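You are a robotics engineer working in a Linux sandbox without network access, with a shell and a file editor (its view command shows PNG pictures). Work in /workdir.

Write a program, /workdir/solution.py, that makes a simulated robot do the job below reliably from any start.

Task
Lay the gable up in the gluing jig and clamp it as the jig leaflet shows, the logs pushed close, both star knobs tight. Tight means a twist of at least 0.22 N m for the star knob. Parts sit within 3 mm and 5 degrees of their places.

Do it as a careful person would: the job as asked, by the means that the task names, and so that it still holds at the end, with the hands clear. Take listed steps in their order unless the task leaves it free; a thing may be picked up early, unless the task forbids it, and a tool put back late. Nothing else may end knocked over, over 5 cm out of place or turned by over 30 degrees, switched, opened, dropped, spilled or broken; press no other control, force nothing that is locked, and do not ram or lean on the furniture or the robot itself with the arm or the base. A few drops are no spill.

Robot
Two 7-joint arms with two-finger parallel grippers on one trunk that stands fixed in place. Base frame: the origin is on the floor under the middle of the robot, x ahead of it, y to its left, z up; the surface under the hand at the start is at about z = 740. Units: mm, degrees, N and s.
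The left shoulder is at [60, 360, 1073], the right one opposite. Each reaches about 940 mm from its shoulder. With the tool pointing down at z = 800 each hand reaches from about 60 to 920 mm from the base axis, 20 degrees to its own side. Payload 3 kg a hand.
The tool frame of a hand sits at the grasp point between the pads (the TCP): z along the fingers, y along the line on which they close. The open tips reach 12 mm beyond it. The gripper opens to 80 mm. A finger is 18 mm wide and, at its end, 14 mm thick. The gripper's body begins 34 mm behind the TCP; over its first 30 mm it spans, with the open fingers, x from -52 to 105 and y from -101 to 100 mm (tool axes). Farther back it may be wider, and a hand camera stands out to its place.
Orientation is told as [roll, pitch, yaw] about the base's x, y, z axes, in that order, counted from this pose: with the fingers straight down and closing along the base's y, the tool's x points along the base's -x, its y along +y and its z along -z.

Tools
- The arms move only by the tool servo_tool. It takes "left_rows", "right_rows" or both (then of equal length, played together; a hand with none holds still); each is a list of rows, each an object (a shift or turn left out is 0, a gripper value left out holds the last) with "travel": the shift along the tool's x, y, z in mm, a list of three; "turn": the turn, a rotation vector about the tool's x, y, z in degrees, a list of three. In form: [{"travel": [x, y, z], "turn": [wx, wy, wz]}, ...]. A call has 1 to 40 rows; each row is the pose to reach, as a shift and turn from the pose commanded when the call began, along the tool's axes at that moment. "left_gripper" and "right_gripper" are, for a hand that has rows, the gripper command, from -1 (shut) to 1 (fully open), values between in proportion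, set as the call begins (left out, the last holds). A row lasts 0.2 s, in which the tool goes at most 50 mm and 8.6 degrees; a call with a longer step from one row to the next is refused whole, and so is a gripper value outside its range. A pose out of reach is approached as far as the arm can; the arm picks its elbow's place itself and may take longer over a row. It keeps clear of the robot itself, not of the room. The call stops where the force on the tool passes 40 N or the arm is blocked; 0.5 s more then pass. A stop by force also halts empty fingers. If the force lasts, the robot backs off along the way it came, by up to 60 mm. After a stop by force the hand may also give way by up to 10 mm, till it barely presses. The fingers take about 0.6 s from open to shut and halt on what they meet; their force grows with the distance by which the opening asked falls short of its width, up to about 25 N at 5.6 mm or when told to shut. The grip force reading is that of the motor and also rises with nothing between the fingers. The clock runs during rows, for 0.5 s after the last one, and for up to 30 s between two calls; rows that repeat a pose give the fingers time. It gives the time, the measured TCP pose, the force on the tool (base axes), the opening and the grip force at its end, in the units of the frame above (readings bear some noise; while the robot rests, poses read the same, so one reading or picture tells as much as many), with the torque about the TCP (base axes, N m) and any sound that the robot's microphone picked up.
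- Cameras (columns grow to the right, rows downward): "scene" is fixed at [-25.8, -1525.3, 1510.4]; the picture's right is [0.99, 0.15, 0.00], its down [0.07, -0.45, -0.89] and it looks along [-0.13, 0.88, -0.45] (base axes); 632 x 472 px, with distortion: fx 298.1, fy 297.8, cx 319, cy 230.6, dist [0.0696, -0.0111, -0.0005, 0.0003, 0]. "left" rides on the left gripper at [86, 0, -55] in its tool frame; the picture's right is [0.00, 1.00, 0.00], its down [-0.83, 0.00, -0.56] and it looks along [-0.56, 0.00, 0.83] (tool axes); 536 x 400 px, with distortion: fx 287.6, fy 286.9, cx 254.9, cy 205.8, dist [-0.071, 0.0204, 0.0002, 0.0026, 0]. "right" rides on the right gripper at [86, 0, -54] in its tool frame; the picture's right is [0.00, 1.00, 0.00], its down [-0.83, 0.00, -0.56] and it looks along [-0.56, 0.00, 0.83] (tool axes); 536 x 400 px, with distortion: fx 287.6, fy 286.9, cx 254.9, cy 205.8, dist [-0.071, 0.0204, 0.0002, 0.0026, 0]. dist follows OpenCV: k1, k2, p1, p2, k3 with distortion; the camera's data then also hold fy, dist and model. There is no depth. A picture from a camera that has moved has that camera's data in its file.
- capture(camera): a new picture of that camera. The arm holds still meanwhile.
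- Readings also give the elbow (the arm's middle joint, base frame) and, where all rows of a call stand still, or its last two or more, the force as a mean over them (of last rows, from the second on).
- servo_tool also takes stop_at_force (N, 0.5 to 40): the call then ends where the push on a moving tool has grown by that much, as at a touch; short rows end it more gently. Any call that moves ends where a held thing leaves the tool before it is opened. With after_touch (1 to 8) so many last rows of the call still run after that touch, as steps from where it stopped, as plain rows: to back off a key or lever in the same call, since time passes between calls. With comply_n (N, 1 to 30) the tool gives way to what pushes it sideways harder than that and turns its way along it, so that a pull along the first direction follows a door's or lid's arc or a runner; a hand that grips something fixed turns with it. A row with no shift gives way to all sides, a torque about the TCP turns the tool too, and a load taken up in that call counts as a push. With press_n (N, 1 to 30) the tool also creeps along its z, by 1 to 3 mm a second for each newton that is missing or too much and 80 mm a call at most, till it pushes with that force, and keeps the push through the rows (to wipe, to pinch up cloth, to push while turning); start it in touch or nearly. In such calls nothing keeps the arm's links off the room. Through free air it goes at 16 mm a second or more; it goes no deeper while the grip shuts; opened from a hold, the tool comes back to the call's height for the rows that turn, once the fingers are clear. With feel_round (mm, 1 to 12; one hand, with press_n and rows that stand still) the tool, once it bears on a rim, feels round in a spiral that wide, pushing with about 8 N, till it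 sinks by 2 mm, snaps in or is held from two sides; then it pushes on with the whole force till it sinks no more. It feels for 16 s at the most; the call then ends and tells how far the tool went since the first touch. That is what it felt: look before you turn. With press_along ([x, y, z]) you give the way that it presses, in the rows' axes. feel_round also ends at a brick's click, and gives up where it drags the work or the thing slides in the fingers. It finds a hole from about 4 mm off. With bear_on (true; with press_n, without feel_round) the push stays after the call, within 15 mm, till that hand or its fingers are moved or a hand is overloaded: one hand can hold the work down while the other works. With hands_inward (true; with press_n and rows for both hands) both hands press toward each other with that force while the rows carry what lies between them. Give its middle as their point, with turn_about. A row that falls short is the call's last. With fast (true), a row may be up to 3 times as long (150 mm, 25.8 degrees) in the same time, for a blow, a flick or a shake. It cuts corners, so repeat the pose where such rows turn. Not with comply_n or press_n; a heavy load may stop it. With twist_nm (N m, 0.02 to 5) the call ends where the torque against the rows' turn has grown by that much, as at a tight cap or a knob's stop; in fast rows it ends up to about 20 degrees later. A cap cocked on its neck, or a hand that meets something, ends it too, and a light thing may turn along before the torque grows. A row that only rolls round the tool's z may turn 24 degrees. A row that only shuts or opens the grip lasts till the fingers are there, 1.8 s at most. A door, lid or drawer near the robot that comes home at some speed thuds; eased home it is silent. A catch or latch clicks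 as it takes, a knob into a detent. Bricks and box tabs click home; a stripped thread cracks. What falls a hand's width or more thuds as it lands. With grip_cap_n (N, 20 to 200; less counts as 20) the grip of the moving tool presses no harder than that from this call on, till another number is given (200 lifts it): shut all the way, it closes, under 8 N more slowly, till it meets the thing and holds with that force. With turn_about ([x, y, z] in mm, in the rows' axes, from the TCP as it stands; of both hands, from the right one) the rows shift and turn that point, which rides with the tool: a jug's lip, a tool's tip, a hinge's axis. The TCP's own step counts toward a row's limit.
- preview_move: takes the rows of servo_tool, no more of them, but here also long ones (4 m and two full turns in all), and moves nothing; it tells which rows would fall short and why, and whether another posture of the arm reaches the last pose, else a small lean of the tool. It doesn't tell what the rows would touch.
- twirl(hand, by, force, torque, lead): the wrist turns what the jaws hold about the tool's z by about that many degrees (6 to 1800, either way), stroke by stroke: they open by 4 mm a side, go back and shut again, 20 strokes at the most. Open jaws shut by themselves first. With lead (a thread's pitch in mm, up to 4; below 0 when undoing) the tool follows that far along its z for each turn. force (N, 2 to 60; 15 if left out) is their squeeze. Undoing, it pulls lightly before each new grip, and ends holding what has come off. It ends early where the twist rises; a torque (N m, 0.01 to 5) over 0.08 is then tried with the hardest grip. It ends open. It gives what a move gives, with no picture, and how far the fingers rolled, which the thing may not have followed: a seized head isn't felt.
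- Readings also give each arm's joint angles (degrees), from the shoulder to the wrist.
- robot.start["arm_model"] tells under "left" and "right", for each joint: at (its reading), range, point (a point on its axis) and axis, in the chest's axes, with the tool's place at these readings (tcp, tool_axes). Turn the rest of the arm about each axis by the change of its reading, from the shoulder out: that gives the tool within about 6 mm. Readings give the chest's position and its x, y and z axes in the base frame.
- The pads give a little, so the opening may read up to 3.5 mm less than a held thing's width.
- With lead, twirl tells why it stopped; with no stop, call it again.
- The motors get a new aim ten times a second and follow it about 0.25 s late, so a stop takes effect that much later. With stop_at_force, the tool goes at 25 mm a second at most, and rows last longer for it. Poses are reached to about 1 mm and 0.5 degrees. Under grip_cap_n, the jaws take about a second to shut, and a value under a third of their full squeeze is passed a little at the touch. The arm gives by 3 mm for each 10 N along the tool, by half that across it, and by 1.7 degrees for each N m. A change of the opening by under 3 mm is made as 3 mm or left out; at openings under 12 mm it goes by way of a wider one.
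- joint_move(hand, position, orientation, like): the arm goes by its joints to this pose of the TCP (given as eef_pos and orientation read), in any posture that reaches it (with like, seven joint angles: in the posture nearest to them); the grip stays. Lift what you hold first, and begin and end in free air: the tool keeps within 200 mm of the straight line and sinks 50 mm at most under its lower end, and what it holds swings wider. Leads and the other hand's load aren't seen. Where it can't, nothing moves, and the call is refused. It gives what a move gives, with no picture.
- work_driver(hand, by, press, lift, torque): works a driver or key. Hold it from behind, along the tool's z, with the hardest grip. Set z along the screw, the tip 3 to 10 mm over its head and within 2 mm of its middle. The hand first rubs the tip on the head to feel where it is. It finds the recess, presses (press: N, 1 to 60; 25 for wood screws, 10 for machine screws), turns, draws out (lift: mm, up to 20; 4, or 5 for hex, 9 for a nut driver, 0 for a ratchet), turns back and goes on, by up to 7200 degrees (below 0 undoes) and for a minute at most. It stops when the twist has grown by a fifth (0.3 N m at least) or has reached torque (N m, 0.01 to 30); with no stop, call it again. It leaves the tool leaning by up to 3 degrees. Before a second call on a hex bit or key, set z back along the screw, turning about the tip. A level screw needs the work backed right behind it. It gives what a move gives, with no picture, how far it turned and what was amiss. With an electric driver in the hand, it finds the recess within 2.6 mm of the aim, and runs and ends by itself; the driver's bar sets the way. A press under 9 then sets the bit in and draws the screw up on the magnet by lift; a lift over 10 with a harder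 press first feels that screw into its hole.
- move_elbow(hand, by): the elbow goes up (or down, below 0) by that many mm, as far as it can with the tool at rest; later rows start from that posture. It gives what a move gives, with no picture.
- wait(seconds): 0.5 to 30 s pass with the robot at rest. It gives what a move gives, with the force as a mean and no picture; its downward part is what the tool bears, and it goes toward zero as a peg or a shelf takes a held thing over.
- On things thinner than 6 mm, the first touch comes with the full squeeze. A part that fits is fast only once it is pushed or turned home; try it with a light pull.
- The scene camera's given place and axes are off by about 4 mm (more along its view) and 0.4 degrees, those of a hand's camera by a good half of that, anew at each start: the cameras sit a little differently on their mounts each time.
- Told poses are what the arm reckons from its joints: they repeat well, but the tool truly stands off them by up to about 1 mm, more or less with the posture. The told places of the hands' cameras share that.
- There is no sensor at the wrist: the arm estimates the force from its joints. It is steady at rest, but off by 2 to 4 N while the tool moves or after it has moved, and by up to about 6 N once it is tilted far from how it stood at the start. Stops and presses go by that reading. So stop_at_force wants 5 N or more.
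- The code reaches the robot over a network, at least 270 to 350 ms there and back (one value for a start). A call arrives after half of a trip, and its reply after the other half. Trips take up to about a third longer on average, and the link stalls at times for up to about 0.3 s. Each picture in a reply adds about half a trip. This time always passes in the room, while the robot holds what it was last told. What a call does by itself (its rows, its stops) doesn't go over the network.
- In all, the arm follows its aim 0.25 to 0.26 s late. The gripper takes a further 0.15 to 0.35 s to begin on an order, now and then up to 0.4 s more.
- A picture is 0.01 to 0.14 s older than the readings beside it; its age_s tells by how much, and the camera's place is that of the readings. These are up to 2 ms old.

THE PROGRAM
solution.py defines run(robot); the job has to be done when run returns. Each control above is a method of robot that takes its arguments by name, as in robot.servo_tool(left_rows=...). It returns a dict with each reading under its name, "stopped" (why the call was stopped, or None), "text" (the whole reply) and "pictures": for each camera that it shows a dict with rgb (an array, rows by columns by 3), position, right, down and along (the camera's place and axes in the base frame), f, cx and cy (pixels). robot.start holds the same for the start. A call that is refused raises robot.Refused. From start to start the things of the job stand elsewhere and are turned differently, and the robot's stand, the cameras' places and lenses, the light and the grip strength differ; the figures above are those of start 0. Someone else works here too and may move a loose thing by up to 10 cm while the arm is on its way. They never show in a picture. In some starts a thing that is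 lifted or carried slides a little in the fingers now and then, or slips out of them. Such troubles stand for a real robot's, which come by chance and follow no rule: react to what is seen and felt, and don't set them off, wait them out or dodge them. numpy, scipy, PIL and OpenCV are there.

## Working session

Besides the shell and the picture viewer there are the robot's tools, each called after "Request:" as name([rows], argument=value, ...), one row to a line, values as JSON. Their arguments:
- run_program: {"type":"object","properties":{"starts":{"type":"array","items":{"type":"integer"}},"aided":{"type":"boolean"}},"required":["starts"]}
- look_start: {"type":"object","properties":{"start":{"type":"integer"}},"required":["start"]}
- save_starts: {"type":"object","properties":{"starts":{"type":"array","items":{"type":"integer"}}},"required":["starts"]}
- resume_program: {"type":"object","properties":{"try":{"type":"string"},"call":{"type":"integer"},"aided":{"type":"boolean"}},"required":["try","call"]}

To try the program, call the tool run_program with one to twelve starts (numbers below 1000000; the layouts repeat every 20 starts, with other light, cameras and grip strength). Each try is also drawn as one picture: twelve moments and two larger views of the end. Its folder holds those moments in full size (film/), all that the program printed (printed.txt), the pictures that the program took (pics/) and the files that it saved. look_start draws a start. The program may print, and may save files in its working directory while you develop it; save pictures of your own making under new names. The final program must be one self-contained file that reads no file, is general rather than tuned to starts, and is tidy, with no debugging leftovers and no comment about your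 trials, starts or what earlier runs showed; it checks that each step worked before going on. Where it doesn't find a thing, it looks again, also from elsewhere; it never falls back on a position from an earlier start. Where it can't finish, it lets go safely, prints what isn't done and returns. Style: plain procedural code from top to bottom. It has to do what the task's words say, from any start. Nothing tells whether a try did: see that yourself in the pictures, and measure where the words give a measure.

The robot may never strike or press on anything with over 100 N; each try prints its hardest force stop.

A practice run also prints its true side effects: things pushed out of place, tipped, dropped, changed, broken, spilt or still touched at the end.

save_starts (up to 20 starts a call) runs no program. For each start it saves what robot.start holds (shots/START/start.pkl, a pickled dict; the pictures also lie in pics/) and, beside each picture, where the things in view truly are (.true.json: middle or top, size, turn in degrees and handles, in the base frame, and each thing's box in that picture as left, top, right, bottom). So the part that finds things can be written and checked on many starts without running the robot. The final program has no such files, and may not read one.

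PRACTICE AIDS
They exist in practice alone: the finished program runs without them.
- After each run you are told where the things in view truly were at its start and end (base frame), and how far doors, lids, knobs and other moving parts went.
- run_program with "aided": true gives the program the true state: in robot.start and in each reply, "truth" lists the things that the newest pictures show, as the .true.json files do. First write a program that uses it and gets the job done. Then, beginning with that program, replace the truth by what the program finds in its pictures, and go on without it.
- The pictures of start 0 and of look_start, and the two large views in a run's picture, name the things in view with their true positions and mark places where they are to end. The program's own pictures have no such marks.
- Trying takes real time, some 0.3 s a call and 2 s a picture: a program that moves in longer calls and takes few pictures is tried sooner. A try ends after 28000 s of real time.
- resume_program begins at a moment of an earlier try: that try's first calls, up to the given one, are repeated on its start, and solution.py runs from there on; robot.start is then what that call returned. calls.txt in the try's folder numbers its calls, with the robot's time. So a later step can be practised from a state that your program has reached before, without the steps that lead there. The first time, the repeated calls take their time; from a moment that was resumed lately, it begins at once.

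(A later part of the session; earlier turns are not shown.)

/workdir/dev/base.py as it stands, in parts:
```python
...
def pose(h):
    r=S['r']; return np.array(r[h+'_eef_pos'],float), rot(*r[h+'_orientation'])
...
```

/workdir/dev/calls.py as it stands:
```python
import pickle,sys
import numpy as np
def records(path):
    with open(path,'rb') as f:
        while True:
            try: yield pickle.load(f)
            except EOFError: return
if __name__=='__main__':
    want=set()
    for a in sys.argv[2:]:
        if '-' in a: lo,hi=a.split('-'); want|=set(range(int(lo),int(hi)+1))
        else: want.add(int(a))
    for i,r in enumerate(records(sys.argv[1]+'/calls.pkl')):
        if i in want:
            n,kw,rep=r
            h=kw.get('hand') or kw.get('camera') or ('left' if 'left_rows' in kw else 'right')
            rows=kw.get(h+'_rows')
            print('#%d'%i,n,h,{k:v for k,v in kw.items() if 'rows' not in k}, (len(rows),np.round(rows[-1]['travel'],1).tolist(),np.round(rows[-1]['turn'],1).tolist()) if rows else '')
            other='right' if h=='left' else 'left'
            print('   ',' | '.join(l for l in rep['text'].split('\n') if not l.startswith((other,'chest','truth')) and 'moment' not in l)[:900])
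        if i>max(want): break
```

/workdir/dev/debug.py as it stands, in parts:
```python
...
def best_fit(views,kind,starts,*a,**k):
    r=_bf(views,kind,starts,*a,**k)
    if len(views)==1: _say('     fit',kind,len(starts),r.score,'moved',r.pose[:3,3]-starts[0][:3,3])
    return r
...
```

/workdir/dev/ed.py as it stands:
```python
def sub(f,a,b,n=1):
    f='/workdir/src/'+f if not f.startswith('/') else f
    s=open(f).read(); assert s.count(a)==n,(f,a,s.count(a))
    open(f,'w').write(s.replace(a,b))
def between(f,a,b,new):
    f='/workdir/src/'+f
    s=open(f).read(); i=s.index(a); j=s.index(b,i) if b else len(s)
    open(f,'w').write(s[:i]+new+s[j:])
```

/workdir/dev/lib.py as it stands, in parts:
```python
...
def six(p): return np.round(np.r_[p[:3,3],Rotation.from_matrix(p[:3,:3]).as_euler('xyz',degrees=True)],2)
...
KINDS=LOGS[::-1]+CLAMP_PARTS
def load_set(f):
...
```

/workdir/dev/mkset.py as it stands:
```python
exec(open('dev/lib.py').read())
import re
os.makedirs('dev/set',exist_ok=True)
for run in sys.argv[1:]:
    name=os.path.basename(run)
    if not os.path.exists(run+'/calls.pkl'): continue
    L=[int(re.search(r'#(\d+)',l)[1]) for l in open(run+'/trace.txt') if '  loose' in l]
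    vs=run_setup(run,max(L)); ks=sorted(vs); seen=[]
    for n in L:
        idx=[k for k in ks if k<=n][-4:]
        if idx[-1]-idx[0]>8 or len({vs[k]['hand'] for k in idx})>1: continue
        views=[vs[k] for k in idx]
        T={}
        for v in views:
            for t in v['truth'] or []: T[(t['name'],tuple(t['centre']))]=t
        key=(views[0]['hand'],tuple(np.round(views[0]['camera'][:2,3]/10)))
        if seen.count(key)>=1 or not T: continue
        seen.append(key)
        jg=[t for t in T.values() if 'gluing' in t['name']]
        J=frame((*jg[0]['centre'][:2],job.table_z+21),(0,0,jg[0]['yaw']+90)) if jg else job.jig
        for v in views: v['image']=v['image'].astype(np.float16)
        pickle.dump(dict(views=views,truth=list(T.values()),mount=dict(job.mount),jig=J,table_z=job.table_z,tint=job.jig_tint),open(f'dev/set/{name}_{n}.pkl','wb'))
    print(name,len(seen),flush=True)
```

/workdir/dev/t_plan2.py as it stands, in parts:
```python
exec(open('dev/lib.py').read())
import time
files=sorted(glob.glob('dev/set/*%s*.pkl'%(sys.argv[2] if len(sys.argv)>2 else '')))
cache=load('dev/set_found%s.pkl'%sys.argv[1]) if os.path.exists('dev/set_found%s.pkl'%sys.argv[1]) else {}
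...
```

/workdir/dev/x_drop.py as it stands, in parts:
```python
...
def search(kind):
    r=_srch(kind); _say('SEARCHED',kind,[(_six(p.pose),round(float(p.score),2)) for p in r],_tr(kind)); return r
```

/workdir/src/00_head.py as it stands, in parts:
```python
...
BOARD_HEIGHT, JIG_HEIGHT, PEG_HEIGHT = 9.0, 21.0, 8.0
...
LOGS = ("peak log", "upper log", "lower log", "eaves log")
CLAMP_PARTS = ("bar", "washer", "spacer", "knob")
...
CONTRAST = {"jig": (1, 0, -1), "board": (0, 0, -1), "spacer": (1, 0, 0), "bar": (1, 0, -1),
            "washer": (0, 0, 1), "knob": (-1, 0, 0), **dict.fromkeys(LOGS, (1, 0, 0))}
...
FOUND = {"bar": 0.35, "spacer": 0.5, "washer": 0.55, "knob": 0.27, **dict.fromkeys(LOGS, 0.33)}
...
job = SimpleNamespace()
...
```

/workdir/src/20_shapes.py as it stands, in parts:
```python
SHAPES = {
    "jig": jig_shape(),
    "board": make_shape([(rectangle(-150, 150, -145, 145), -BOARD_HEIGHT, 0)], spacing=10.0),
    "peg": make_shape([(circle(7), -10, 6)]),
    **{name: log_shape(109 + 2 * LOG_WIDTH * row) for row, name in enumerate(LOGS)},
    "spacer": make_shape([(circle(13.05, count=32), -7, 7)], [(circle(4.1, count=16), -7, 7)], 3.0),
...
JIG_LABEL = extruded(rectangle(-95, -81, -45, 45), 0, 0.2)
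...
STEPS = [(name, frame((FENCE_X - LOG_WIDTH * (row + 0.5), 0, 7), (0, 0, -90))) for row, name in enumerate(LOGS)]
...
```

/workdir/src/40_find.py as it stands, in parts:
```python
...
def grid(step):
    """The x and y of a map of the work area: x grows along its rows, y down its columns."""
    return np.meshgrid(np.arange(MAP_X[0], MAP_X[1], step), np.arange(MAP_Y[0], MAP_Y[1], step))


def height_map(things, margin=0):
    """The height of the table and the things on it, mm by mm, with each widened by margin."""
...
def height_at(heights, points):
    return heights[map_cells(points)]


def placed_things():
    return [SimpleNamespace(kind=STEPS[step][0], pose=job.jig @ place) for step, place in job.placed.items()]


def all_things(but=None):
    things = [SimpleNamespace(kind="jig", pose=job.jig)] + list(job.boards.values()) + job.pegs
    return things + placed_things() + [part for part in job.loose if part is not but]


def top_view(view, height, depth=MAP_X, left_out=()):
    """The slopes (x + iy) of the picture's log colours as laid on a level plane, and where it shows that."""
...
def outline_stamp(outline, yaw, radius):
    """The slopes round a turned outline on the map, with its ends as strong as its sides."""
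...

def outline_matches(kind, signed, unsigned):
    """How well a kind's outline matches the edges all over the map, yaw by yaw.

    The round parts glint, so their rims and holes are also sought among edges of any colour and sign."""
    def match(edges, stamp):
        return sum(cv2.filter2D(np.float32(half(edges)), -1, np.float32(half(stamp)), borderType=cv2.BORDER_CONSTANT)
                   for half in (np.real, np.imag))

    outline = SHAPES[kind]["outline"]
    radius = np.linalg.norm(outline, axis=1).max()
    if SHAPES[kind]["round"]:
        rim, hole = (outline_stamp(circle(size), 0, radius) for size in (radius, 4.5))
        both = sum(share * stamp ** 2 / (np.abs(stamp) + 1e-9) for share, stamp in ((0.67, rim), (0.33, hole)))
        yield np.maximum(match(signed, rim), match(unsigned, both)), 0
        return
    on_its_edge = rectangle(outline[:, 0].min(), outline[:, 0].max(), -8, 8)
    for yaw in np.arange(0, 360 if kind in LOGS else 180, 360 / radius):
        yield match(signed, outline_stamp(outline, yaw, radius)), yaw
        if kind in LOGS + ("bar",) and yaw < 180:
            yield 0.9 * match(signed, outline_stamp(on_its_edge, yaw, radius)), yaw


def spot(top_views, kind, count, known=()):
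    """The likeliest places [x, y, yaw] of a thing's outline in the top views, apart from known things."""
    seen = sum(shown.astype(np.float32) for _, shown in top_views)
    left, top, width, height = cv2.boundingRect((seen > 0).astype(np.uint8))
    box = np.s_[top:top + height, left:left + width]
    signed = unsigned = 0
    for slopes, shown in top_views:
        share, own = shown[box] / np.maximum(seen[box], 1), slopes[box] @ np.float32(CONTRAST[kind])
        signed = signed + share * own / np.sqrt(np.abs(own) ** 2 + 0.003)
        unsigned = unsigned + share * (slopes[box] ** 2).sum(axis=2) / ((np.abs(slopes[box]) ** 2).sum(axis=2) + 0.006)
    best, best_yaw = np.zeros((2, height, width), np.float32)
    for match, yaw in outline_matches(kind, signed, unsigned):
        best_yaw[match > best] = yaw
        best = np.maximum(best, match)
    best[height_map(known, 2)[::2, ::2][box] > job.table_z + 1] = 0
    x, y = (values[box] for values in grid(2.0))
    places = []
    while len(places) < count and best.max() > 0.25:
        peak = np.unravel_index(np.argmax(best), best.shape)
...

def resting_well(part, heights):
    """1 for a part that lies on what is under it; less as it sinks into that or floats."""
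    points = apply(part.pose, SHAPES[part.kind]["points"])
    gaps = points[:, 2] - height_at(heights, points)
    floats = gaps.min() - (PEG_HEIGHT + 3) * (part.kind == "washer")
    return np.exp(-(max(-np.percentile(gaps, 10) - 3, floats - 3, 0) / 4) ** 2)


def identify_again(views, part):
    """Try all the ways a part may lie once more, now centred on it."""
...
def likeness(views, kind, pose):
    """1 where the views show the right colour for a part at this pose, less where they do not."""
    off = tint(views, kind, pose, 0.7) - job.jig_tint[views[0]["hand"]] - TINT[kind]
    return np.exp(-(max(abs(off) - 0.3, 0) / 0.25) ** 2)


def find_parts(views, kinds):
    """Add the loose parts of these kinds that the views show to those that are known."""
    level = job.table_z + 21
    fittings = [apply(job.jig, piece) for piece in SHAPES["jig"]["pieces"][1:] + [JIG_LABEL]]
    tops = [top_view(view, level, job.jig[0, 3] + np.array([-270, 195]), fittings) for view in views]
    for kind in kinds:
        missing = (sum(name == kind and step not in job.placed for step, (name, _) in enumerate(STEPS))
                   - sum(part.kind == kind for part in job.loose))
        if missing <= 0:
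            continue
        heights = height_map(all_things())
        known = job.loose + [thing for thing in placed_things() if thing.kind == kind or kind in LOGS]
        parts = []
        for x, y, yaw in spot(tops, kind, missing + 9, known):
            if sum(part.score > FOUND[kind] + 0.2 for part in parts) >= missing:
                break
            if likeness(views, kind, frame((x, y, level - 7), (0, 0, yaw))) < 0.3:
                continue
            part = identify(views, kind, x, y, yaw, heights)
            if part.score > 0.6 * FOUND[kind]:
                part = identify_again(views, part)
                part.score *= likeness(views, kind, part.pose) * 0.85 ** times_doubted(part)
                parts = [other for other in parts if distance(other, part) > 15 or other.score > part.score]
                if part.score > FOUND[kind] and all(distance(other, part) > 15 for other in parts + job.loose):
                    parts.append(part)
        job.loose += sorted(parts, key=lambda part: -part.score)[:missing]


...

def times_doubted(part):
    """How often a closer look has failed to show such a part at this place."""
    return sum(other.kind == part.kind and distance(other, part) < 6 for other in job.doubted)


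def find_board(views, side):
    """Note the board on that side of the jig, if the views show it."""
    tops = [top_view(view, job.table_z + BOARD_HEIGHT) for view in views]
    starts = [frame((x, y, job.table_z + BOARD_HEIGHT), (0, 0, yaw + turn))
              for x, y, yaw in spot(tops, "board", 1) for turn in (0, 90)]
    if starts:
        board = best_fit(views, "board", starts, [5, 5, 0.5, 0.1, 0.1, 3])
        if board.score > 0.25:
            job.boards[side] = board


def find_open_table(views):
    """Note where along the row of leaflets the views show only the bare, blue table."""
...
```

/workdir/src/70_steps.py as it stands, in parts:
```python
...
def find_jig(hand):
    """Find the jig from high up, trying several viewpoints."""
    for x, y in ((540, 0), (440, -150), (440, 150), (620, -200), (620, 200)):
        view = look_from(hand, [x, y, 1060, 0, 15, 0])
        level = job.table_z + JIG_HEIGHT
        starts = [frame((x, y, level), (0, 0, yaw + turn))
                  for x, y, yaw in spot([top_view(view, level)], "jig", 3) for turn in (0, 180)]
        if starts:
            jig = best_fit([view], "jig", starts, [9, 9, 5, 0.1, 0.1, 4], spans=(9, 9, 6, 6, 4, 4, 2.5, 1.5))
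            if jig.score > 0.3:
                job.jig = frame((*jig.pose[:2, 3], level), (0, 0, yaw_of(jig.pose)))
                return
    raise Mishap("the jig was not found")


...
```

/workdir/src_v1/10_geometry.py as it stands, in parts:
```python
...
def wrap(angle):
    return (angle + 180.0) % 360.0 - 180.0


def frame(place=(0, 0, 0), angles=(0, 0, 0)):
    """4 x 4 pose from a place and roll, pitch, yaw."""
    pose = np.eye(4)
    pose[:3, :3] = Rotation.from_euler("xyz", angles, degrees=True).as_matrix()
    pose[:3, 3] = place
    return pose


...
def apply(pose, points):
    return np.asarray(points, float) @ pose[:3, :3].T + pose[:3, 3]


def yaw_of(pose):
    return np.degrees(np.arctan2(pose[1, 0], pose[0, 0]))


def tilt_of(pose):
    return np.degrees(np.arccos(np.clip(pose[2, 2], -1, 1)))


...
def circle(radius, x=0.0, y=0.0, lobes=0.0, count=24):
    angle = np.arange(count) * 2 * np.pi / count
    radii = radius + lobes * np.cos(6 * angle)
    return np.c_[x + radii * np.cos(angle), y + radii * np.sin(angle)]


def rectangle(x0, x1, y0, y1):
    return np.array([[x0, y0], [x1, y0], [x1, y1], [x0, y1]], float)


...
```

View /tmp/a.png

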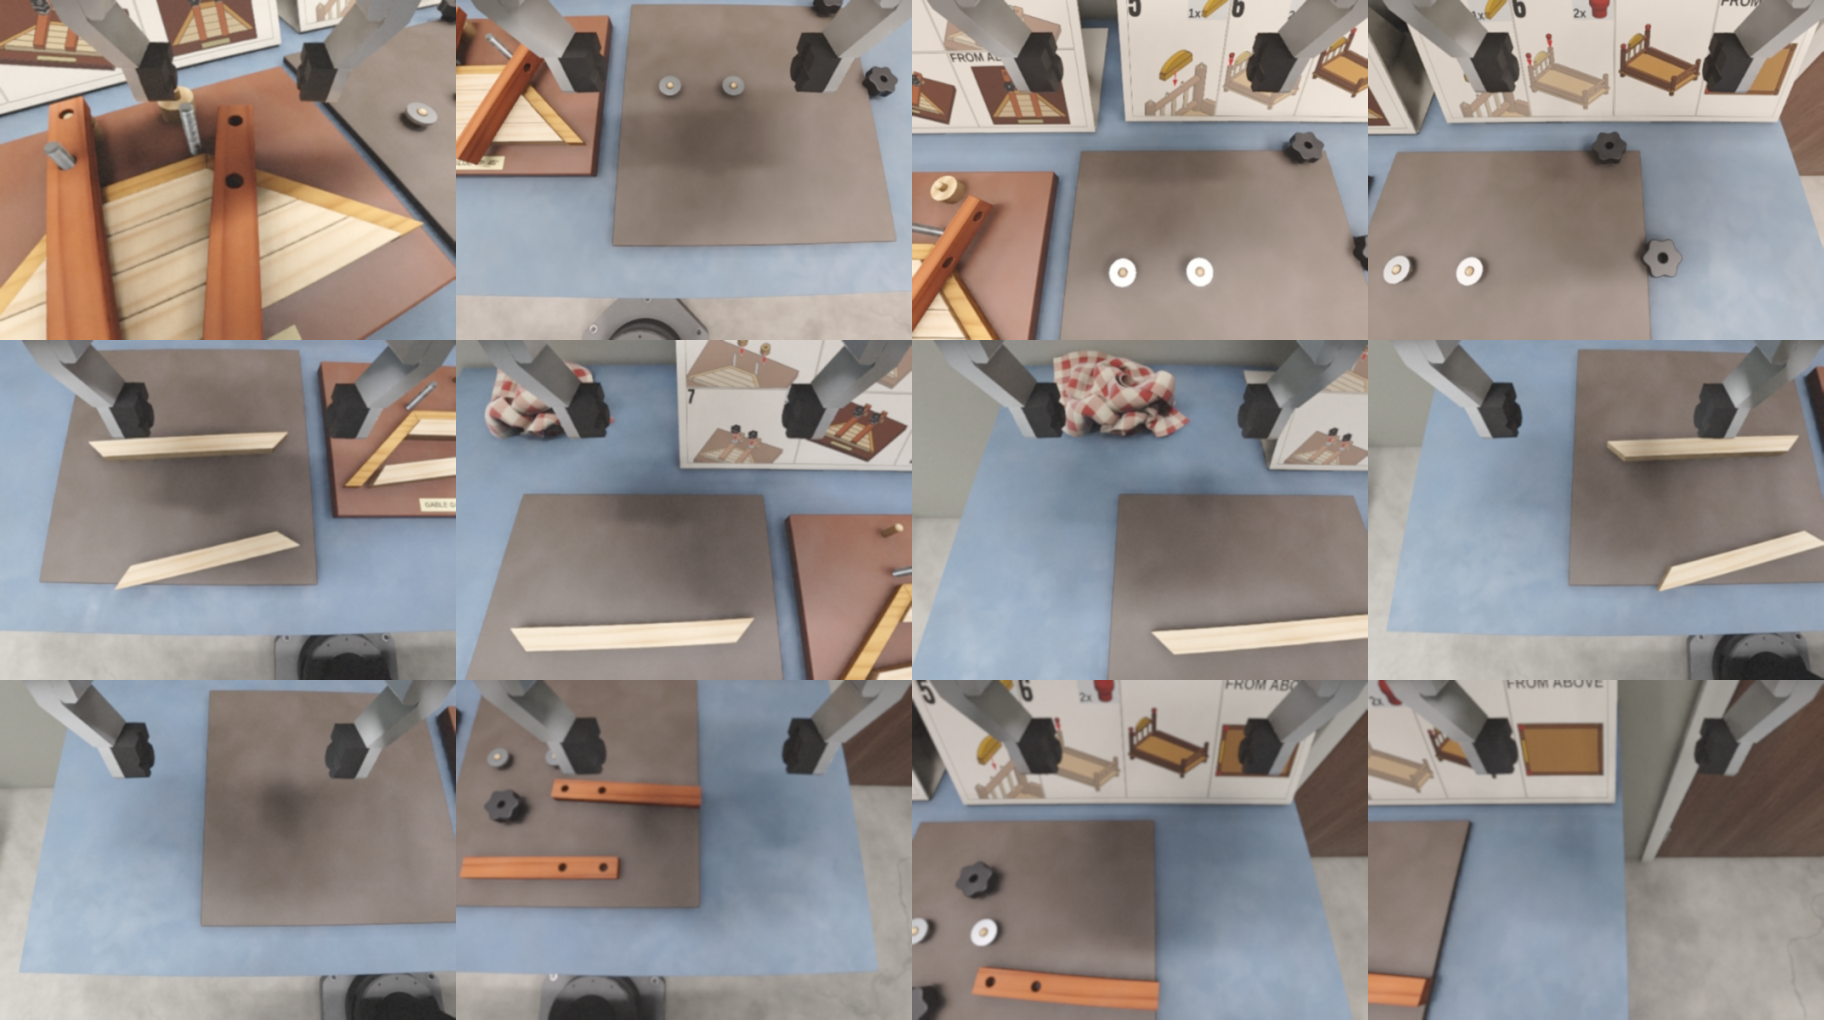

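View /tmp/b.png

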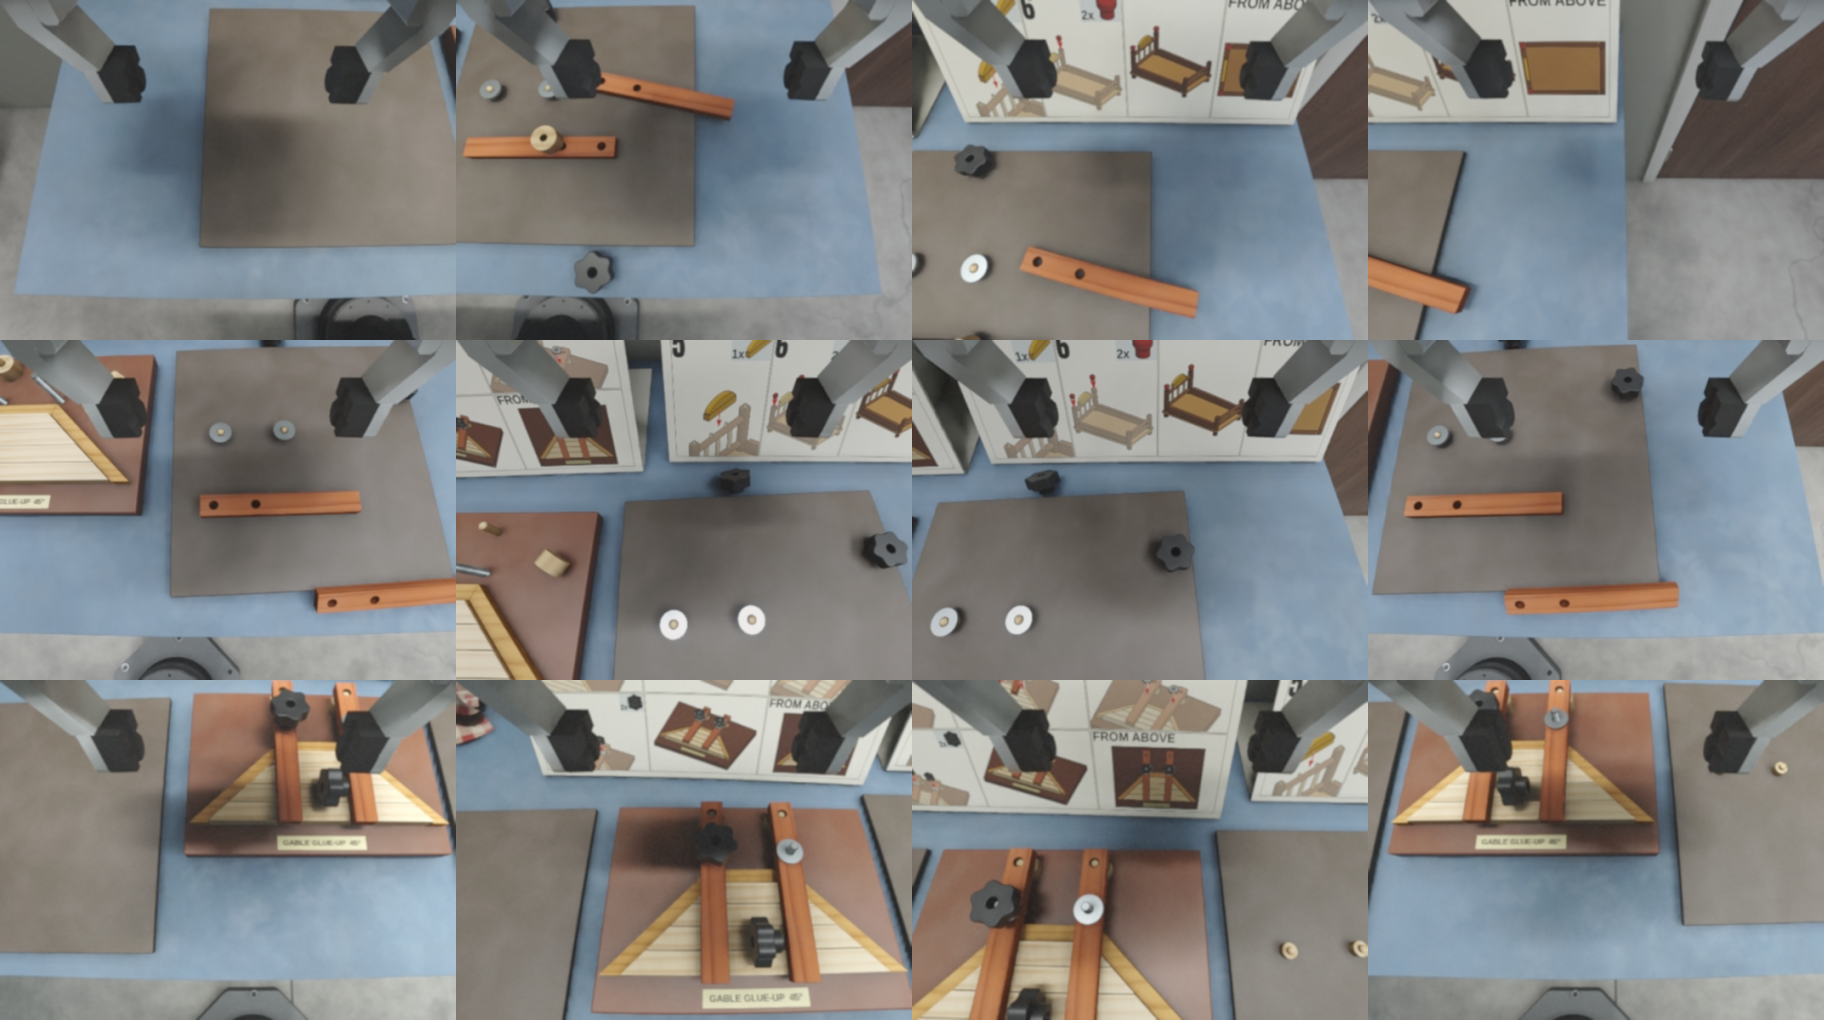

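```bash
cd /workdir; export OMP_NUM_THREADS=1 OPENBLAS_NUM_THREADS=1; for r in 009_start105 009_start116 010_start123 015_start147 015_start158; do echo $r; grep slipped runs/$r/printed.txt; done
python - <<'E'
import re
s=open('/workdir/dev/mkset.py').read()
s=s.replace("""        key=(views[0]['hand'],tuple(np.round(views[0]['camera'][:2,3]/10)))
""","""        odd=tuple(sorted({(t['name'],int(round(t['centre'][0]/8)),int(round(t['centre'][1]/8))) for t in T.values() if 'size' in t and any(k.split()[-1] in t['name'] for k in KINDS) and 'leaflet' not in t['name']}))
        key=(views[0]['hand'],tuple(np.round(views[0]['camera'][:2,3]/10)),odd)
        if not odd: key=key[:2]
""")
open('/workdir/dev/mkset.py','w').write(s)
E
(python dev/mkset.py runs/016_start172 runs/016_start171 runs/016_start179 & python dev/mkset.py runs/016_start174 runs/016_start160 runs/016_start163; wait); ls dev/set | wc -l
```

```text
009_start105
Trying again: the lower log slipped out of the fingers
009_start116
Trying again: the peak log slipped out of the fingers
010_start123
Setback: the eaves log slipped out of the fingers
015_start147
Setback: the lower log slipped out of the fingers
Setback: the lower log slipped out of the fingers
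015_start158
Setback: the peak log slipped out of the fingers
Setback: the peak log slipped out of the fingers
Setback: the peak log slipped out of the fingers
Setback: the eaves log slipped out of the fingers
016_start174 24
016_start172 34
016_start171 3
016_start160 23
016_start179 12
016_start163 24
205
```

```bash
cd /workdir; python - <<'E'
import glob,re,numpy as np
for f in sorted(glob.glob('runs/01[056]*/trace.txt')):
    for l in open(f):
        m=re.search(r'closer (\w+(?: log)?) (\[.*?\]) ([\d.]+) (\[.*\])',l)
        if m:
            p=eval(m[2]); T=eval(m[4]); d=min([np.linalg.norm(np.array(t[0])-p[:3]) for t in T]+[999])
            print(f[5:17],m[1],m[3],'d%.0f'%d,np.round(p[3:5]).tolist(),end=' | ')
E
```

```text
010_start123 knob 0.45 d1 [-4.0, 38.0] | 010_start125 spacer 0.77 d2 [18.0, 20.0] | 010_start125 spacer 0.78 d2 [18.0, 20.0] | 010_start125 spacer 0.78 d2 [18.0, 20.0] | 010_start125 spacer 0.81 d2 [18.0, 20.0] | 010_start125 spacer 0.78 d1 [18.0, 19.0] | 010_start125 spacer 0.79 d2 [18.0, 20.0] | 010_start125 spacer 0.79 d2 [19.0, 18.0] | 010_start133 peak log 0.57 d1 [13.0, 5.0] | 010_start133 bar 0.76 d1 [-9.0, -5.0] | 010_start134 peak log 0.54 d1 [27.0, -0.0] | 010_start134 spacer 0.73 d1 [1.0, 29.0] | 010_start136 peak log 0.58 d1 [88.0, -0.0] | 010_start136 peak log 0.68 d1 [89.0, 0.0] | 010_start136 peak log 0.66 d1 [89.0, 0.0] | 010_start136 peak log 0.67 d1 [89.0, 0.0] | 010_start136 peak log 0.29 d349 [60.0, 4.0] | 010_start136 peak log 0.69 d1 [90.0, 0.0] | 010_start139 spacer 0.64 d2 [-24.0, 24.0] | 010_start139 knob 0.57 d2 [0.0, -0.0] | 015_start145 spacer 0.77 d1 [18.0, 19.0] | 015_start150 spacer 0.79 d2 [1.0, 33.0] | 015_start152 peak log 0.6 d2 [-0.0, -0.0] | 015_start152 peak log 0.58 d2 [-0.0, -0.0] | 015_start155 lower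 log 0.5 d1 [-0.0, 0.0] | 015_start156 peak log 0.54 d1 [88.0, -0.0] | 015_start157 spacer 0.76 d1 [-0.0, 30.0] | 015_start158 eaves log 0.66 d0 [1.0, -3.0] | 015_start158 spacer 0.77 d2 [-18.0, 21.0] | 016_start160 lower log 0.4 d2 [88.0, -0.0] | 016_start160 spacer 0.76 d2 [-2.0, 35.0] | 016_start163 peak log 0.63 d1 [88.0, 0.0] | 016_start163 bar 0.32 d7 [0.0, 4.0] | 016_start163 knob 0.42 d1 [-4.0, 37.0] | 016_start163 knob 0.27 d194 [35.0, 41.0] | 016_start163 knob 0.22 d198 [32.0, 42.0] | 016_start163 knob 0.2 d199 [33.0, 41.0] | 016_start163 knob 0.24 d197 [27.0, 43.0] | 016_start171 lower log 0.52 d1 [-90.0, -4.0] | 016_start171 lower log 0.44 d1 [-91.0, 5.0] | 016_start171 lower log 0.48 d2 [-91.0, 5.0] | 016_start171 lower log 0.45 d2 [-91.0, 5.0] | 016_start171 lower log 0.51 d2 [-91.0, 5.0] | 016_start171 lower log 0.42 d1 [-91.0, 5.0] | 016_start174 peak log 0.49 d1 [34.0, -1.0] | 016_start174 spacer 0.74 d1 [19.0, 21.0] | 016_start179 eaves log 0.77 d2 [-18.0, -5.0] | 016_start179 spacer 0.63 d2 [-25.0, 23.0] | 
```

```bash
cd /workdir; export OMP_NUM_THREADS=1 OPENBLAS_NUM_THREADS=1; cp -r src src_v2; cat > dev/t_set.py <<'E'
exec(open('dev/lib.py').read())
import time
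pats=sys.argv[2:] or ['']
files=sorted({f for p in pats for f in glob.glob('dev/set/*%s*.pkl'%p)})
for f in files[int(sys.argv[1])::2]:
    views,parts=load_set(f); t0=time.time()
    side=1 if views[0]['hand']=='left' else -1
    off=np.mean([v['camera'][1,3] for v in views])-job.jig[1,3]
    far=abs(off)>150
    for s in (1,-1): job.boards[s]=SimpleNamespace(kind='board',pose=frame((job.jig[0,3]-20,job.jig[1,3]+305*s,job.table_z+9)))
    find_open_table(views)
    kinds=(LOGS[::-1] if side>0 else CLAMP_PARTS) if far and '016' not in f else KINDS
    if '016' in f:
        # logs of earlier steps that are out of view count as placed
        later=[s for s in job.placed]+[4 for q in parts if q.kind in CLAMP_PARTS and abs(q.centre[1]-job.jig[1,3])<140]
        n=int(os.path.basename(f)[:-4].split('_')[-1])
        tr=[l for l in open('runs/'+os.path.basename(f)[:12]+'/trace.txt') if ' CHECK ' in l or ' TOOK ' in l]
        done=0; last=''
        for l in tr:
            if int(l.split('#')[1].split()[0])>n: break
            done+=('CHECK' in l and 'TOOK' in last); last=l
        job.placed={s:STEPS[s][1] for s in range(done)}
    find_parts(views,kinds); line=[]
    used=set()
    for p in job.loose:
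        c=[q for q in parts if q.kind==p.kind and np.linalg.norm(q.centre-p.pose[:3,3])<12]
        if not c: line.append('FALSE %s %s %.2f'%(p.kind,np.round(six(p.pose)-np.r_[job.jig[:2,3],0,0,0,0]).astype(int).tolist(),p.score)); continue
        q=c[0]; used.add(id(q)); e=np.linalg.norm(q.centre-p.pose[:3,3]); tl=min(q.tilt,180-q.tilt) if p.kind!='knob' else q.tilt
        dy=0 if SHAPES[p.kind]['round'] or tl>60 else abs(wrap(yaw_of(p.pose)-q.yaw))
        bad=e>4 or abs(min(tilt_of(p.pose),180 if p.kind=='knob' else 180-tilt_of(p.pose))-tl)>8 or (dy>3 and q.tilt<90)
        if bad or p.score<FOUND[p.kind]+0.1: line.append('%s%s %.2f e%.1f T%d/%d Y%d n%d'%('BAD '*bool(bad),p.kind,p.score,e,tilt_of(p.pose),q.tilt,dy,q.nviews))
    for q in parts:
        if id(q) not in used and q.nviews>=2 and q.kind in kinds: line.append('MISS %s %s T%d n%d'%(q.kind,(q.centre-np.r_[job.jig[:2,3],0]).astype(int).tolist(),q.tilt,q.nviews))
    print(os.path.basename(f)[:-4].replace('_start',':'),'y%d'%off,'%ds'%(time.time()-t0),len(used),' | '.join(line).replace(', ',','),flush=True)
E
cat > dev/reg.sh <<'E'
#!/bin/bash
# usage: reg.sh OUT patterns...
cd /workdir; export OMP_NUM_THREADS=1 OPENBLAS_NUM_THREADS=1
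o=$1; shift
python dev/t_set.py 0 "$@" > /tmp/r0.txt 2>&1 & python dev/t_set.py 1 "$@" > /tmp/r1.txt 2>&1; wait
sort -V /tmp/r0.txt /tmp/r1.txt > $o
awk '{t+=$3; n+=$4} END {print NR" sets, found "n", "t" s"}' $o
for k in MISS FALSE BAD; do echo -n "$k $(grep -o $k $o | wc -l) "; done; echo
E
chmod +x dev/reg.sh; timeout 570 dev/reg.sh dev/r_old016.txt 016_; awk 'NF>4' dev/r_old016.txt | cut -c1-200
```

```text
awk: fatal: cannot open file `dev/r_old016.txt' for reading: No such file or directory
```

```bash
cd /workdir; pkill -f t_set.py; cat /tmp/r0.txt /tmp/r1.txt | sort -V > dev/r_old016.txt; wc -l dev/r_old016.txt; awk '{t+=$3} END {print t/NR}' dev/r_old016.txt; awk 'NF>4' dev/r_old016.txt | cut -c1-200
```

```text
96 dev/r_old016.txt
11.2708
016:160_248 y-7 14s 2 FALSE knob [189,-299,754,28,35,178] 0.28 | FALSE knob [133,-276,758,-2,34,39] 0.28 | MISS spacer [55,-24,768] T0 n4
016:160_266 y-536 7s 6 BAD knob 0.31 e8.0 T38/39 Y0 n1
016:160_282 y-53 14s 3 FALSE knob [163,211,748,0,45,-2] 0.30 | MISS spacer [55,-24,768] T0 n3
016:160_306 y-7 12s 2 FALSE knob [132,-276,758,0,33,36] 0.28 | MISS spacer [42,-108,774] T90 n3
016:160_332 y-370 14s 6 MISS spacer [42,-108,774] T90 n2
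016:160_340 y-53 15s 3 FALSE knob [162,207,755,27,27,-44] 0.28 | MISS spacer [42,-108,774] T90 n3
016:160_358 y-580 10s 5 BAD knob 0.30 e10.8 T33/39 Y0 n1
016:160_426 y-580 13s 3 FALSE knob [132,-297,762,-9,28,-8] 0.29
016:160_476 y-59 18s 3 FALSE knob [167,-70,753,30,32,48] 0.40 | MISS spacer [42,-108,774] T90 n2
016:160_510 y-24 11s 2 FALSE knob [133,-274,759,3,38,136] 0.27 | MISS spacer [42,-108,774] T90 n2
016:163_224 y-326 11s 4 MISS bar [-17,-83,779] T9 n2
016:163_256 y-9 15s 3 FALSE knob [142,-123,755,3,51,2] 0.28 | MISS bar [-17,-83,779] T9 n4
016:163_290 y-55 17s 3 MISS bar [-17,-83,779] T9 n3
016:163_524 y-9 11s 0 FALSE knob [143,-119,755,35,41,45] 0.32 | MISS knob [-44,-3,794] T90 n3
016:163_584 y-55 15s 0 FALSE knob [170,213,755,1,36,160] 0.28 | MISS knob [-44,-3,794] T90 n3
016:171_118 y3 16s 5 FALSE bar [-71,-239,759,-1,-1,-90] 0.40 | BAD knob 0.46 e6.6 T0/0 Y0 n0 | MISS eaves log [5,301,756] T0 n2
016:172_212 y-372 8s 6 MISS spacer [88,-71,768] T180 n2
016:172_220 y-58 16s 3 FALSE knob [170,-69,752,-11,41,-19] 0.31 | FALSE knob [169,210,752,28,38,32] 0.28 | MISS spacer [88,-71,768] T180 n4
016:172_280 y-372 8s 6 MISS spacer [88,-71,768] T180 n2
016:172_386 y-15 9s 2 MISS bar [-37,-34,781] T0 n4
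016:172_420 y-59 15s 3 FALSE knob [171,210,755,27,26,-42] 0.28
016:172_446 y-15 11s 2 MISS bar [-16,-56,786] T90 n3
016:172_480 y-59 15s 2 FALSE knob [171,207,756,0,37,163] 0.27 | MISS bar [-16,-56,786] T90 n3
016:172_548 y-58 16s 2 MISS bar [-16,-56,786] T90 n3
016:174_131 y1 19s 5 bar 0.42 e0.9 T0/0 Y0 n1 | MISS eaves log [-20,298,756] T0 n2 | MISS upper log [-51,32,768] T0 n2
016:174_140 y-324 12s 8 FALSE upper log [-25,-135,773,113,-1,0] 0.34
016:174_179 y535 10s 1 eaves log 0.39 e1.0 T0/0 Y0 n2
016:174_195 y46 19s 6 eaves log 0.43 e1.1 T0/0 Y0 n1 | BAD spacer 0.69 e4.0 T28/29 Y0 n0
016:174_238 y1 18s 5 bar 0.43 e0.9 T0/0 Y0 n1 | MISS eaves log [-20,298,756] T0 n2 | MISS lower log [-64,-3,768] T0 n2
016:174_348 y-4 10s 3 MISS spacer [74,1,768] T180 n4
```

```bash
cd /workdir; cat dev/ed.py; cat > /tmp/e1.py <<'E'
import sys; sys.path.insert(0,'/workdir/dev')
from ed import *
F='/workdir/src/40_find.py'
between(F,'def outline_matches','def resting_well','''def outline_matches(kind, signed, unsigned):
    """How well a kind's outline, lying flat or on its side, matches the edges all over the map, yaw by yaw.

    The round parts glint, so their rims and holes are also sought among edges of any colour and sign."""
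    def match(edges, stamp):
        return sum(cv2.filter2D(np.float32(half(edges)), -1, np.float32(half(stamp)), borderType=cv2.BORDER_CONSTANT)
                   for half in (np.real, np.imag))

    shape = SHAPES[kind]
    outline, radius = shape["outline"], np.linalg.norm(shape["outline"], axis=1).max()
    on_its_side = rectangle(outline[:, 0].min(), outline[:, 0].max(), -8, 8)
    if shape["round"]:
        rim, hole = (outline_stamp(circle(size), 0, radius) for size in (radius, 4.5))
        both = sum(share * stamp ** 2 / (np.abs(stamp) + 1e-9) for share, stamp in ((0.67, rim), (0.33, hole)))
        yield np.maximum(match(signed, rim), match(unsigned, both)), 0
    for yaw in np.arange(0, 360 if kind in LOGS else 180, 360 / radius):
        if not shape["round"]:
            yield match(signed, outline_stamp(outline, yaw, radius)), yaw
        if kind not in ("jig", "board", "washer") and yaw < 180:
            yield 0.9 * match(signed, outline_stamp(on_its_side, yaw, radius)), yaw


def spot(top_views, kind, count, allowed=True):
    """The likeliest places of a thing's outline in the top views: x, y, yaw and how well it matches."""
    seen = sum(shown.astype(np.float32) for _, shown in top_views)
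    left, top, width, height = cv2.boundingRect((seen > 0).astype(np.uint8))
    box = np.s_[top:top + height, left:left + width]
    if not np.any((seen > 0) & allowed):
        return []
    signed = unsigned = 0
    for slopes, shown in top_views:
        share, own = shown[box] / np.maximum(seen[box], 1), slopes[box] @ np.float32(CONTRAST[kind])
        signed = signed + share * own / np.sqrt(np.abs(own) ** 2 + 0.003)
        unsigned = unsigned + share * (slopes[box] ** 2).sum(axis=2) / ((np.abs(slopes[box]) ** 2).sum(axis=2) + 0.006)
    best, best_yaw = np.zeros((2, height, width), np.float32)
    for match, yaw in outline_matches(kind, signed, unsigned):
        best_yaw[match > best] = yaw
        best = np.maximum(best, match)
    best *= ((seen > 0) & allowed)[box]
    x, y = (values[box] for values in grid(2.0))
    places = []
    while len(places) < count and best.max() > 0.25:
        peak = np.unravel_index(np.argmax(best), best.shape)
        places.append((x[peak], y[peak], best_yaw[peak], best[peak]))
        best[np.hypot(x - x[peak], y - y[peak]) < 22] = 0
    return places


def attitudes(kind, yaw, by_a_step):
    """How a part may lie: flat, and otherwise. Only by a step can it lean."""
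    turns = [frame(angles=(0, 0, turn)) for turn in {"bar": (0, 180), "knob": (0, 30)}.get(kind, (0,))]
    if SHAPES[kind]["round"]:
        tilts = {"spacer": [90], "knob": [37, 90, 180], "washer": []}[kind] + [22] * by_a_step
        tipped = [(0, tilt, yaw + way) for tilt in tilts for way in range(0, 360, 360 if tilt == 180 else 45)]
    else:
        tipped = [(roll, 0, yaw) for roll in [-90, 90] + [-30, 0, 30] * by_a_step]
    return ([frame(angles=(0, 0, yaw)) @ turn for turn in turns],
            [frame(angles=angles) @ turn for angles in tipped for turn in turns])


def identify(views, kind, x, y, yaw, heights):
    """The pose in which a part near x, y best explains the views."""
    shape = SHAPES[kind]
    under = height_at(heights, apply(frame((x, y, 0), (0, 0, yaw)), shape["points"] * [1.05, 1.3, 1]))
    by_a_step = int(np.ptp(under) > 3)
    levels = set(np.percentile(under, (0, 50, 85, 100), method="nearest"))
    levels |= {level + PEG_HEIGHT for level in levels if kind == "washer"}
    flat, tipped = attitudes(kind, yaw, by_a_step)
    guesses = [(turned, level, [5, 5, 0.7, 0.4, 0.4, 8]) for turned in flat for level in levels]
    guesses += [(turned, np.mean(under), [5, 5, 4, 12, 12, 12] if by_a_step else [5, 5, 0.7, 1, 1, 12]) for turned in tipped]
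    parts = []
    for turned, level, slack in guesses:
        start = frame((x, y, level - apply(turned, shape["corners"])[:, 2].min())) @ turned
        part = best_fit(views, kind, [start], slack, whole=True, spans=(8, 8, 5, 4, 2.5, 2.5, 1.5))
        part.score *= resting_well(part, heights) * (1.0 if slack[3] < 1 else 0.9 if tilt_of(part.pose) < 55 else 0.85)
        parts.append(part)
    return max(parts, key=lambda part: part.score)


''')
between(F,'def find_parts','def times_doubted','''def candidates(top_views, kind, count):
    """Where a part may be, best first: on the table or a board, or on top of something higher."""
    around, under = (height_map(all_things(), margin)[::2, ::2] for margin in (20, 0))
    parts = height_map(job.loose + placed_things(), 2)[::2, ::2]
    places = [(match, level, x, y, yaw) for level, tops in top_views.items()
              for x, y, yaw, match in spot(tops, kind, count, (around > level - 23) & (parts < level - 9))]
    return [place[1:] for place in sorted(places, reverse=True)]


def is_clear(part):
    return part.score > FOUND[part.kind] + 0.1


def find_parts(views, kinds):
    """Add the loose parts of these kinds that the views show to those that are known; the clearest are kept."""
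    fittings = [apply(job.jig, piece) for piece in SHAPES["jig"]["pieces"][1:] + [JIG_LABEL]]
    depth = job.jig[0, 3] + np.array([-270, 195])
    tops = {level: [top_view(view, level, depth, fittings) for view in views] for level in job.table_z + np.array([21, 35, 49])}
    for kind in kinds:
        parts = [part for part in job.loose if part.kind == kind and not is_clear(part)]
        job.loose = [part for part in job.loose if part.kind != kind or is_clear(part)]
        missing = sum(name == kind for name, _ in STEPS[len(job.placed):]) - sum(part.kind == kind for part in job.loose)
        heights, tried = height_map(all_things()), []
        for level, x, y, yaw in candidates(tops, kind, missing + 9) if missing else ():
            if sum(part.score > FOUND[kind] + 0.2 for part in parts) >= missing or len(tried) > missing + 9:
                break
            if (likeness(views, kind, frame((x, y, level - 7), (0, 0, yaw))) < 0.3
                    or any(np.abs(np.subtract(other, (x, y, yaw))).max() < 4 for other in tried)):
                continue
            tried.append((x, y, yaw))
            part = identify(views, kind, x, y, yaw, heights)
            if part.score > 0.6 * FOUND[kind]:
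                part = identify_again(views, part)
                part.score *= likeness(views, kind, part.pose) * 0.85 ** times_doubted(part)
                parts = [other for other in parts if distance(other, part) > 12 or other.score > part.score]
                if part.score > FOUND[kind] and all(distance(other, part) > 12 for other in parts + job.loose):
                    parts.append(part)
        job.loose += sorted(parts, key=lambda part: -part.score)[:missing]


def distance(thing, other):
    return np.linalg.norm(thing.pose[:3, 3] - other.pose[:3, 3])


''')
sub(F,'for x, y, yaw in spot(tops, "board", 1)','for x, y, yaw, _ in spot(tops, "board", 1)')
sub('/workdir/src/70_steps.py','for x, y, yaw in spot([top_view(view, level)], "jig", 3)','for x, y, yaw, _ in spot([top_view(view, level)], "jig", 3)')
E
python /tmp/e1.py; sed -i 's/    around, under = (height_map(all_things(), margin)\[::2, ::2\] for margin in (20, 0))/    around = height_map(all_things(), 20)[::2, ::2]/' src/40_find.py; grep -n "around" src/40_find.py
awk 'NF>4 {sub(":","_start",$1); print $1"."}' dev/r_old016.txt | sed 's/\.$//' > dev/hard.txt; echo 016_start171_82 016_start171_96 016_start174_67 016_start174_81 016_start179_149 016_start179_200 | tr ' ' '\n' >> dev/hard.txt; ls dev/set | grep "179\|171"; sed -i "s#glob.glob('dev/set/\*%s\*.pkl'%p)#glob.glob('dev/set/%s.pkl'%p) or glob.glob('dev/set/*%s*.pkl'%p)#" dev/t_set.py; timeout 570 dev/reg.sh dev/r_new.txt $(cat dev/hard.txt); cut -c1-200 dev/r_new.txt
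```

```text
def sub(f,a,b,n=1):
    f='/workdir/src/'+f if not f.startswith('/') else f
    s=open(f).read(); assert s.count(a)==n,(f,a,s.count(a))
    open(f,'w').write(s.replace(a,b))
def between(f,a,b,new):
    f='/workdir/src/'+f
    s=open(f).read(); i=s.index(a); j=s.index(b,i) if b else len(s)
    open(f,'w').write(s[:i]+new+s[j:])
016_start171_118.pkl
016_start171_28.pkl
016_start171_82.pkl
016_start174_179.pkl
016_start179_101.pkl
016_start179_133.pkl
016_start179_149.pkl
016_start179_176.pkl
016_start179_184.pkl
016_start179_193.pkl
016_start179_202.pkl
016_start179_210.pkl
016_start179_218.pkl
016_start179_227.pkl
016_start179_236.pkl
016_start179_28.pkl
33 sets, found 114, 438 s
MISS 26 FALSE 18 BAD 4 
016:160_248 y-7 15s 2 FALSE knob [189,-299,754,28,35,178] 0.28 | FALSE knob [133,-276,758,-2,34,39] 0.28 | MISS spacer [55,-24,768] T0 n4
016:160_266 y-536 8s 6 BAD knob 0.31 e8.0 T38/39 Y0 n1
016:160_282 y-53 14s 3 FALSE knob [163,211,748,0,45,-2] 0.30 | MISS spacer [55,-24,768] T0 n3
016:160_306 y-7 12s 2 FALSE knob [132,-276,758,0,33,36] 0.28 | MISS spacer [42,-108,774] T90 n3
016:160_332 y-370 13s 6 MISS spacer [42,-108,774] T90 n2
016:160_340 y-53 15s 3 FALSE knob [162,207,755,27,27,-44] 0.28 | MISS spacer [42,-108,774] T90 n3
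016:160_358 y-580 10s 5 BAD knob 0.30 e10.8 T33/39 Y0 n1
016:160_426 y-580 13s 3 FALSE knob [132,-297,762,-9,28,-8] 0.29
016:160_476 y-59 17s 3 FALSE knob [167,-70,753,30,32,48] 0.40 | MISS spacer [42,-108,774] T90 n2
016:160_510 y-24 11s 2 FALSE knob [133,-274,759,3,38,136] 0.27 | MISS spacer [42,-108,774] T90 n2
016:163_224 y-326 10s 4 MISS bar [-17,-83,779] T9 n2
016:163_256 y-9 13s 3 FALSE knob [142,-123,755,3,51,2] 0.28 | MISS bar [-17,-83,779] T9 n4
016:163_290 y-55 16s 3 MISS bar [-17,-83,779] T9 n3
016:163_524 y-9 11s 0 FALSE knob [143,-119,755,35,41,45] 0.32 | MISS knob [-44,-3,794] T90 n3
016:163_584 y-55 15s 0 FALSE knob [170,213,755,1,36,160] 0.28 | MISS knob [-44,-3,794] T90 n3
016:171_82 y326 14s 1 
016:171_118 y3 16s 5 FALSE bar [-71,-239,759,-1,-1,-90] 0.40 | BAD knob 0.46 e6.6 T0/0 Y0 n0 | MISS eaves log [5,301,756] T0 n2
016:172_212 y-372 8s 6 MISS spacer [88,-71,768] T180 n2
016:172_220 y-58 17s 3 FALSE knob [170,-69,752,-11,41,-19] 0.31 | FALSE knob [169,210,752,28,38,32] 0.28 | MISS spacer [88,-71,768] T180 n4
016:172_280 y-372 8s 6 MISS spacer [88,-71,768] T180 n2
016:172_386 y-15 9s 2 MISS bar [-37,-34,781] T0 n4
016:172_420 y-59 16s 3 FALSE knob [171,210,755,27,26,-42] 0.28
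016:172_446 y-15 11s 2 MISS bar [-16,-56,786] T90 n3
016:172_480 y-59 16s 2 FALSE knob [171,207,756,0,37,163] 0.27 | MISS bar [-16,-56,786] T90 n3
016:172_548 y-58 16s 2 MISS bar [-16,-56,786] T90 n3
016:174_67 y325 20s 2 FALSE upper log [172,98,752,123,-1,-91] 0.36
016:174_131 y1 19s 5 bar 0.42 e0.9 T0/0 Y0 n1 | MISS eaves log [-20,298,756] T0 n2 | MISS upper log [-51,32,768] T0 n2
016:174_140 y-324 12s 8 FALSE upper log [-25,-135,773,113,-1,0] 0.34
016:174_179 y535 11s 1 eaves log 0.39 e1.0 T0/0 Y0 n2
016:174_195 y46 19s 6 eaves log 0.43 e1.1 T0/0 Y0 n1 | BAD spacer 0.69 e4.0 T28/29 Y0 n0
016:174_238 y1 18s 5 bar 0.43 e0.9 T0/0 Y0 n1 | MISS eaves log [-20,298,756] T0 n2 | MISS lower log [-64,-3,768] T0 n2
016:174_348 y-4 9s 3 MISS spacer [74,1,768] T180 n4
016:179_149 y-322 6s 7 spacer 0.57 e1.5 T32/34 Y0 n2 | MISS spacer [-66,-299,768] T0 n2Traceback (most recent call last):
  File "/tmp/e1.py", line 4, in <module>
    between(F,'def outline_matches','def resting_well','''def outline_matches(kind, signed, unsigned):
    ~~~~~~~^^^^^^^^^^^^^^^^^^^^^^^^^^^^^^^^^^^^^^^^^^^^^^^^^^^^^^^^^^^^^^^^^^^^^^^^^^^^^^^^^^^^^^^^^^^
        """How well a kind's outline, lying flat or on its side, matches the edges all over the map, yaw by yaw.
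        ^^^^^^^^^^^^^^^^^^^^^^^^^^^^^^^^^^^^^^^^^^^^^^^^^^^^^^^^^^^^^^^^^^^^^^^^^^^^^^^^^^^^^^^^^^^^^^^^^^^^^^^^
    ...<76 lines>...
    
    
    ''')
    ^^^^
  File "/workdir/dev/ed.py", line 7, in between
    s=open(f).read(); i=s.index(a); j=s.index(b,i) if b else len(s)
      ~~~~^^^
FileNotFoundError: [Errno 2] No such file or directory: '/workdir/src//workdir/src/40_find.py'
```

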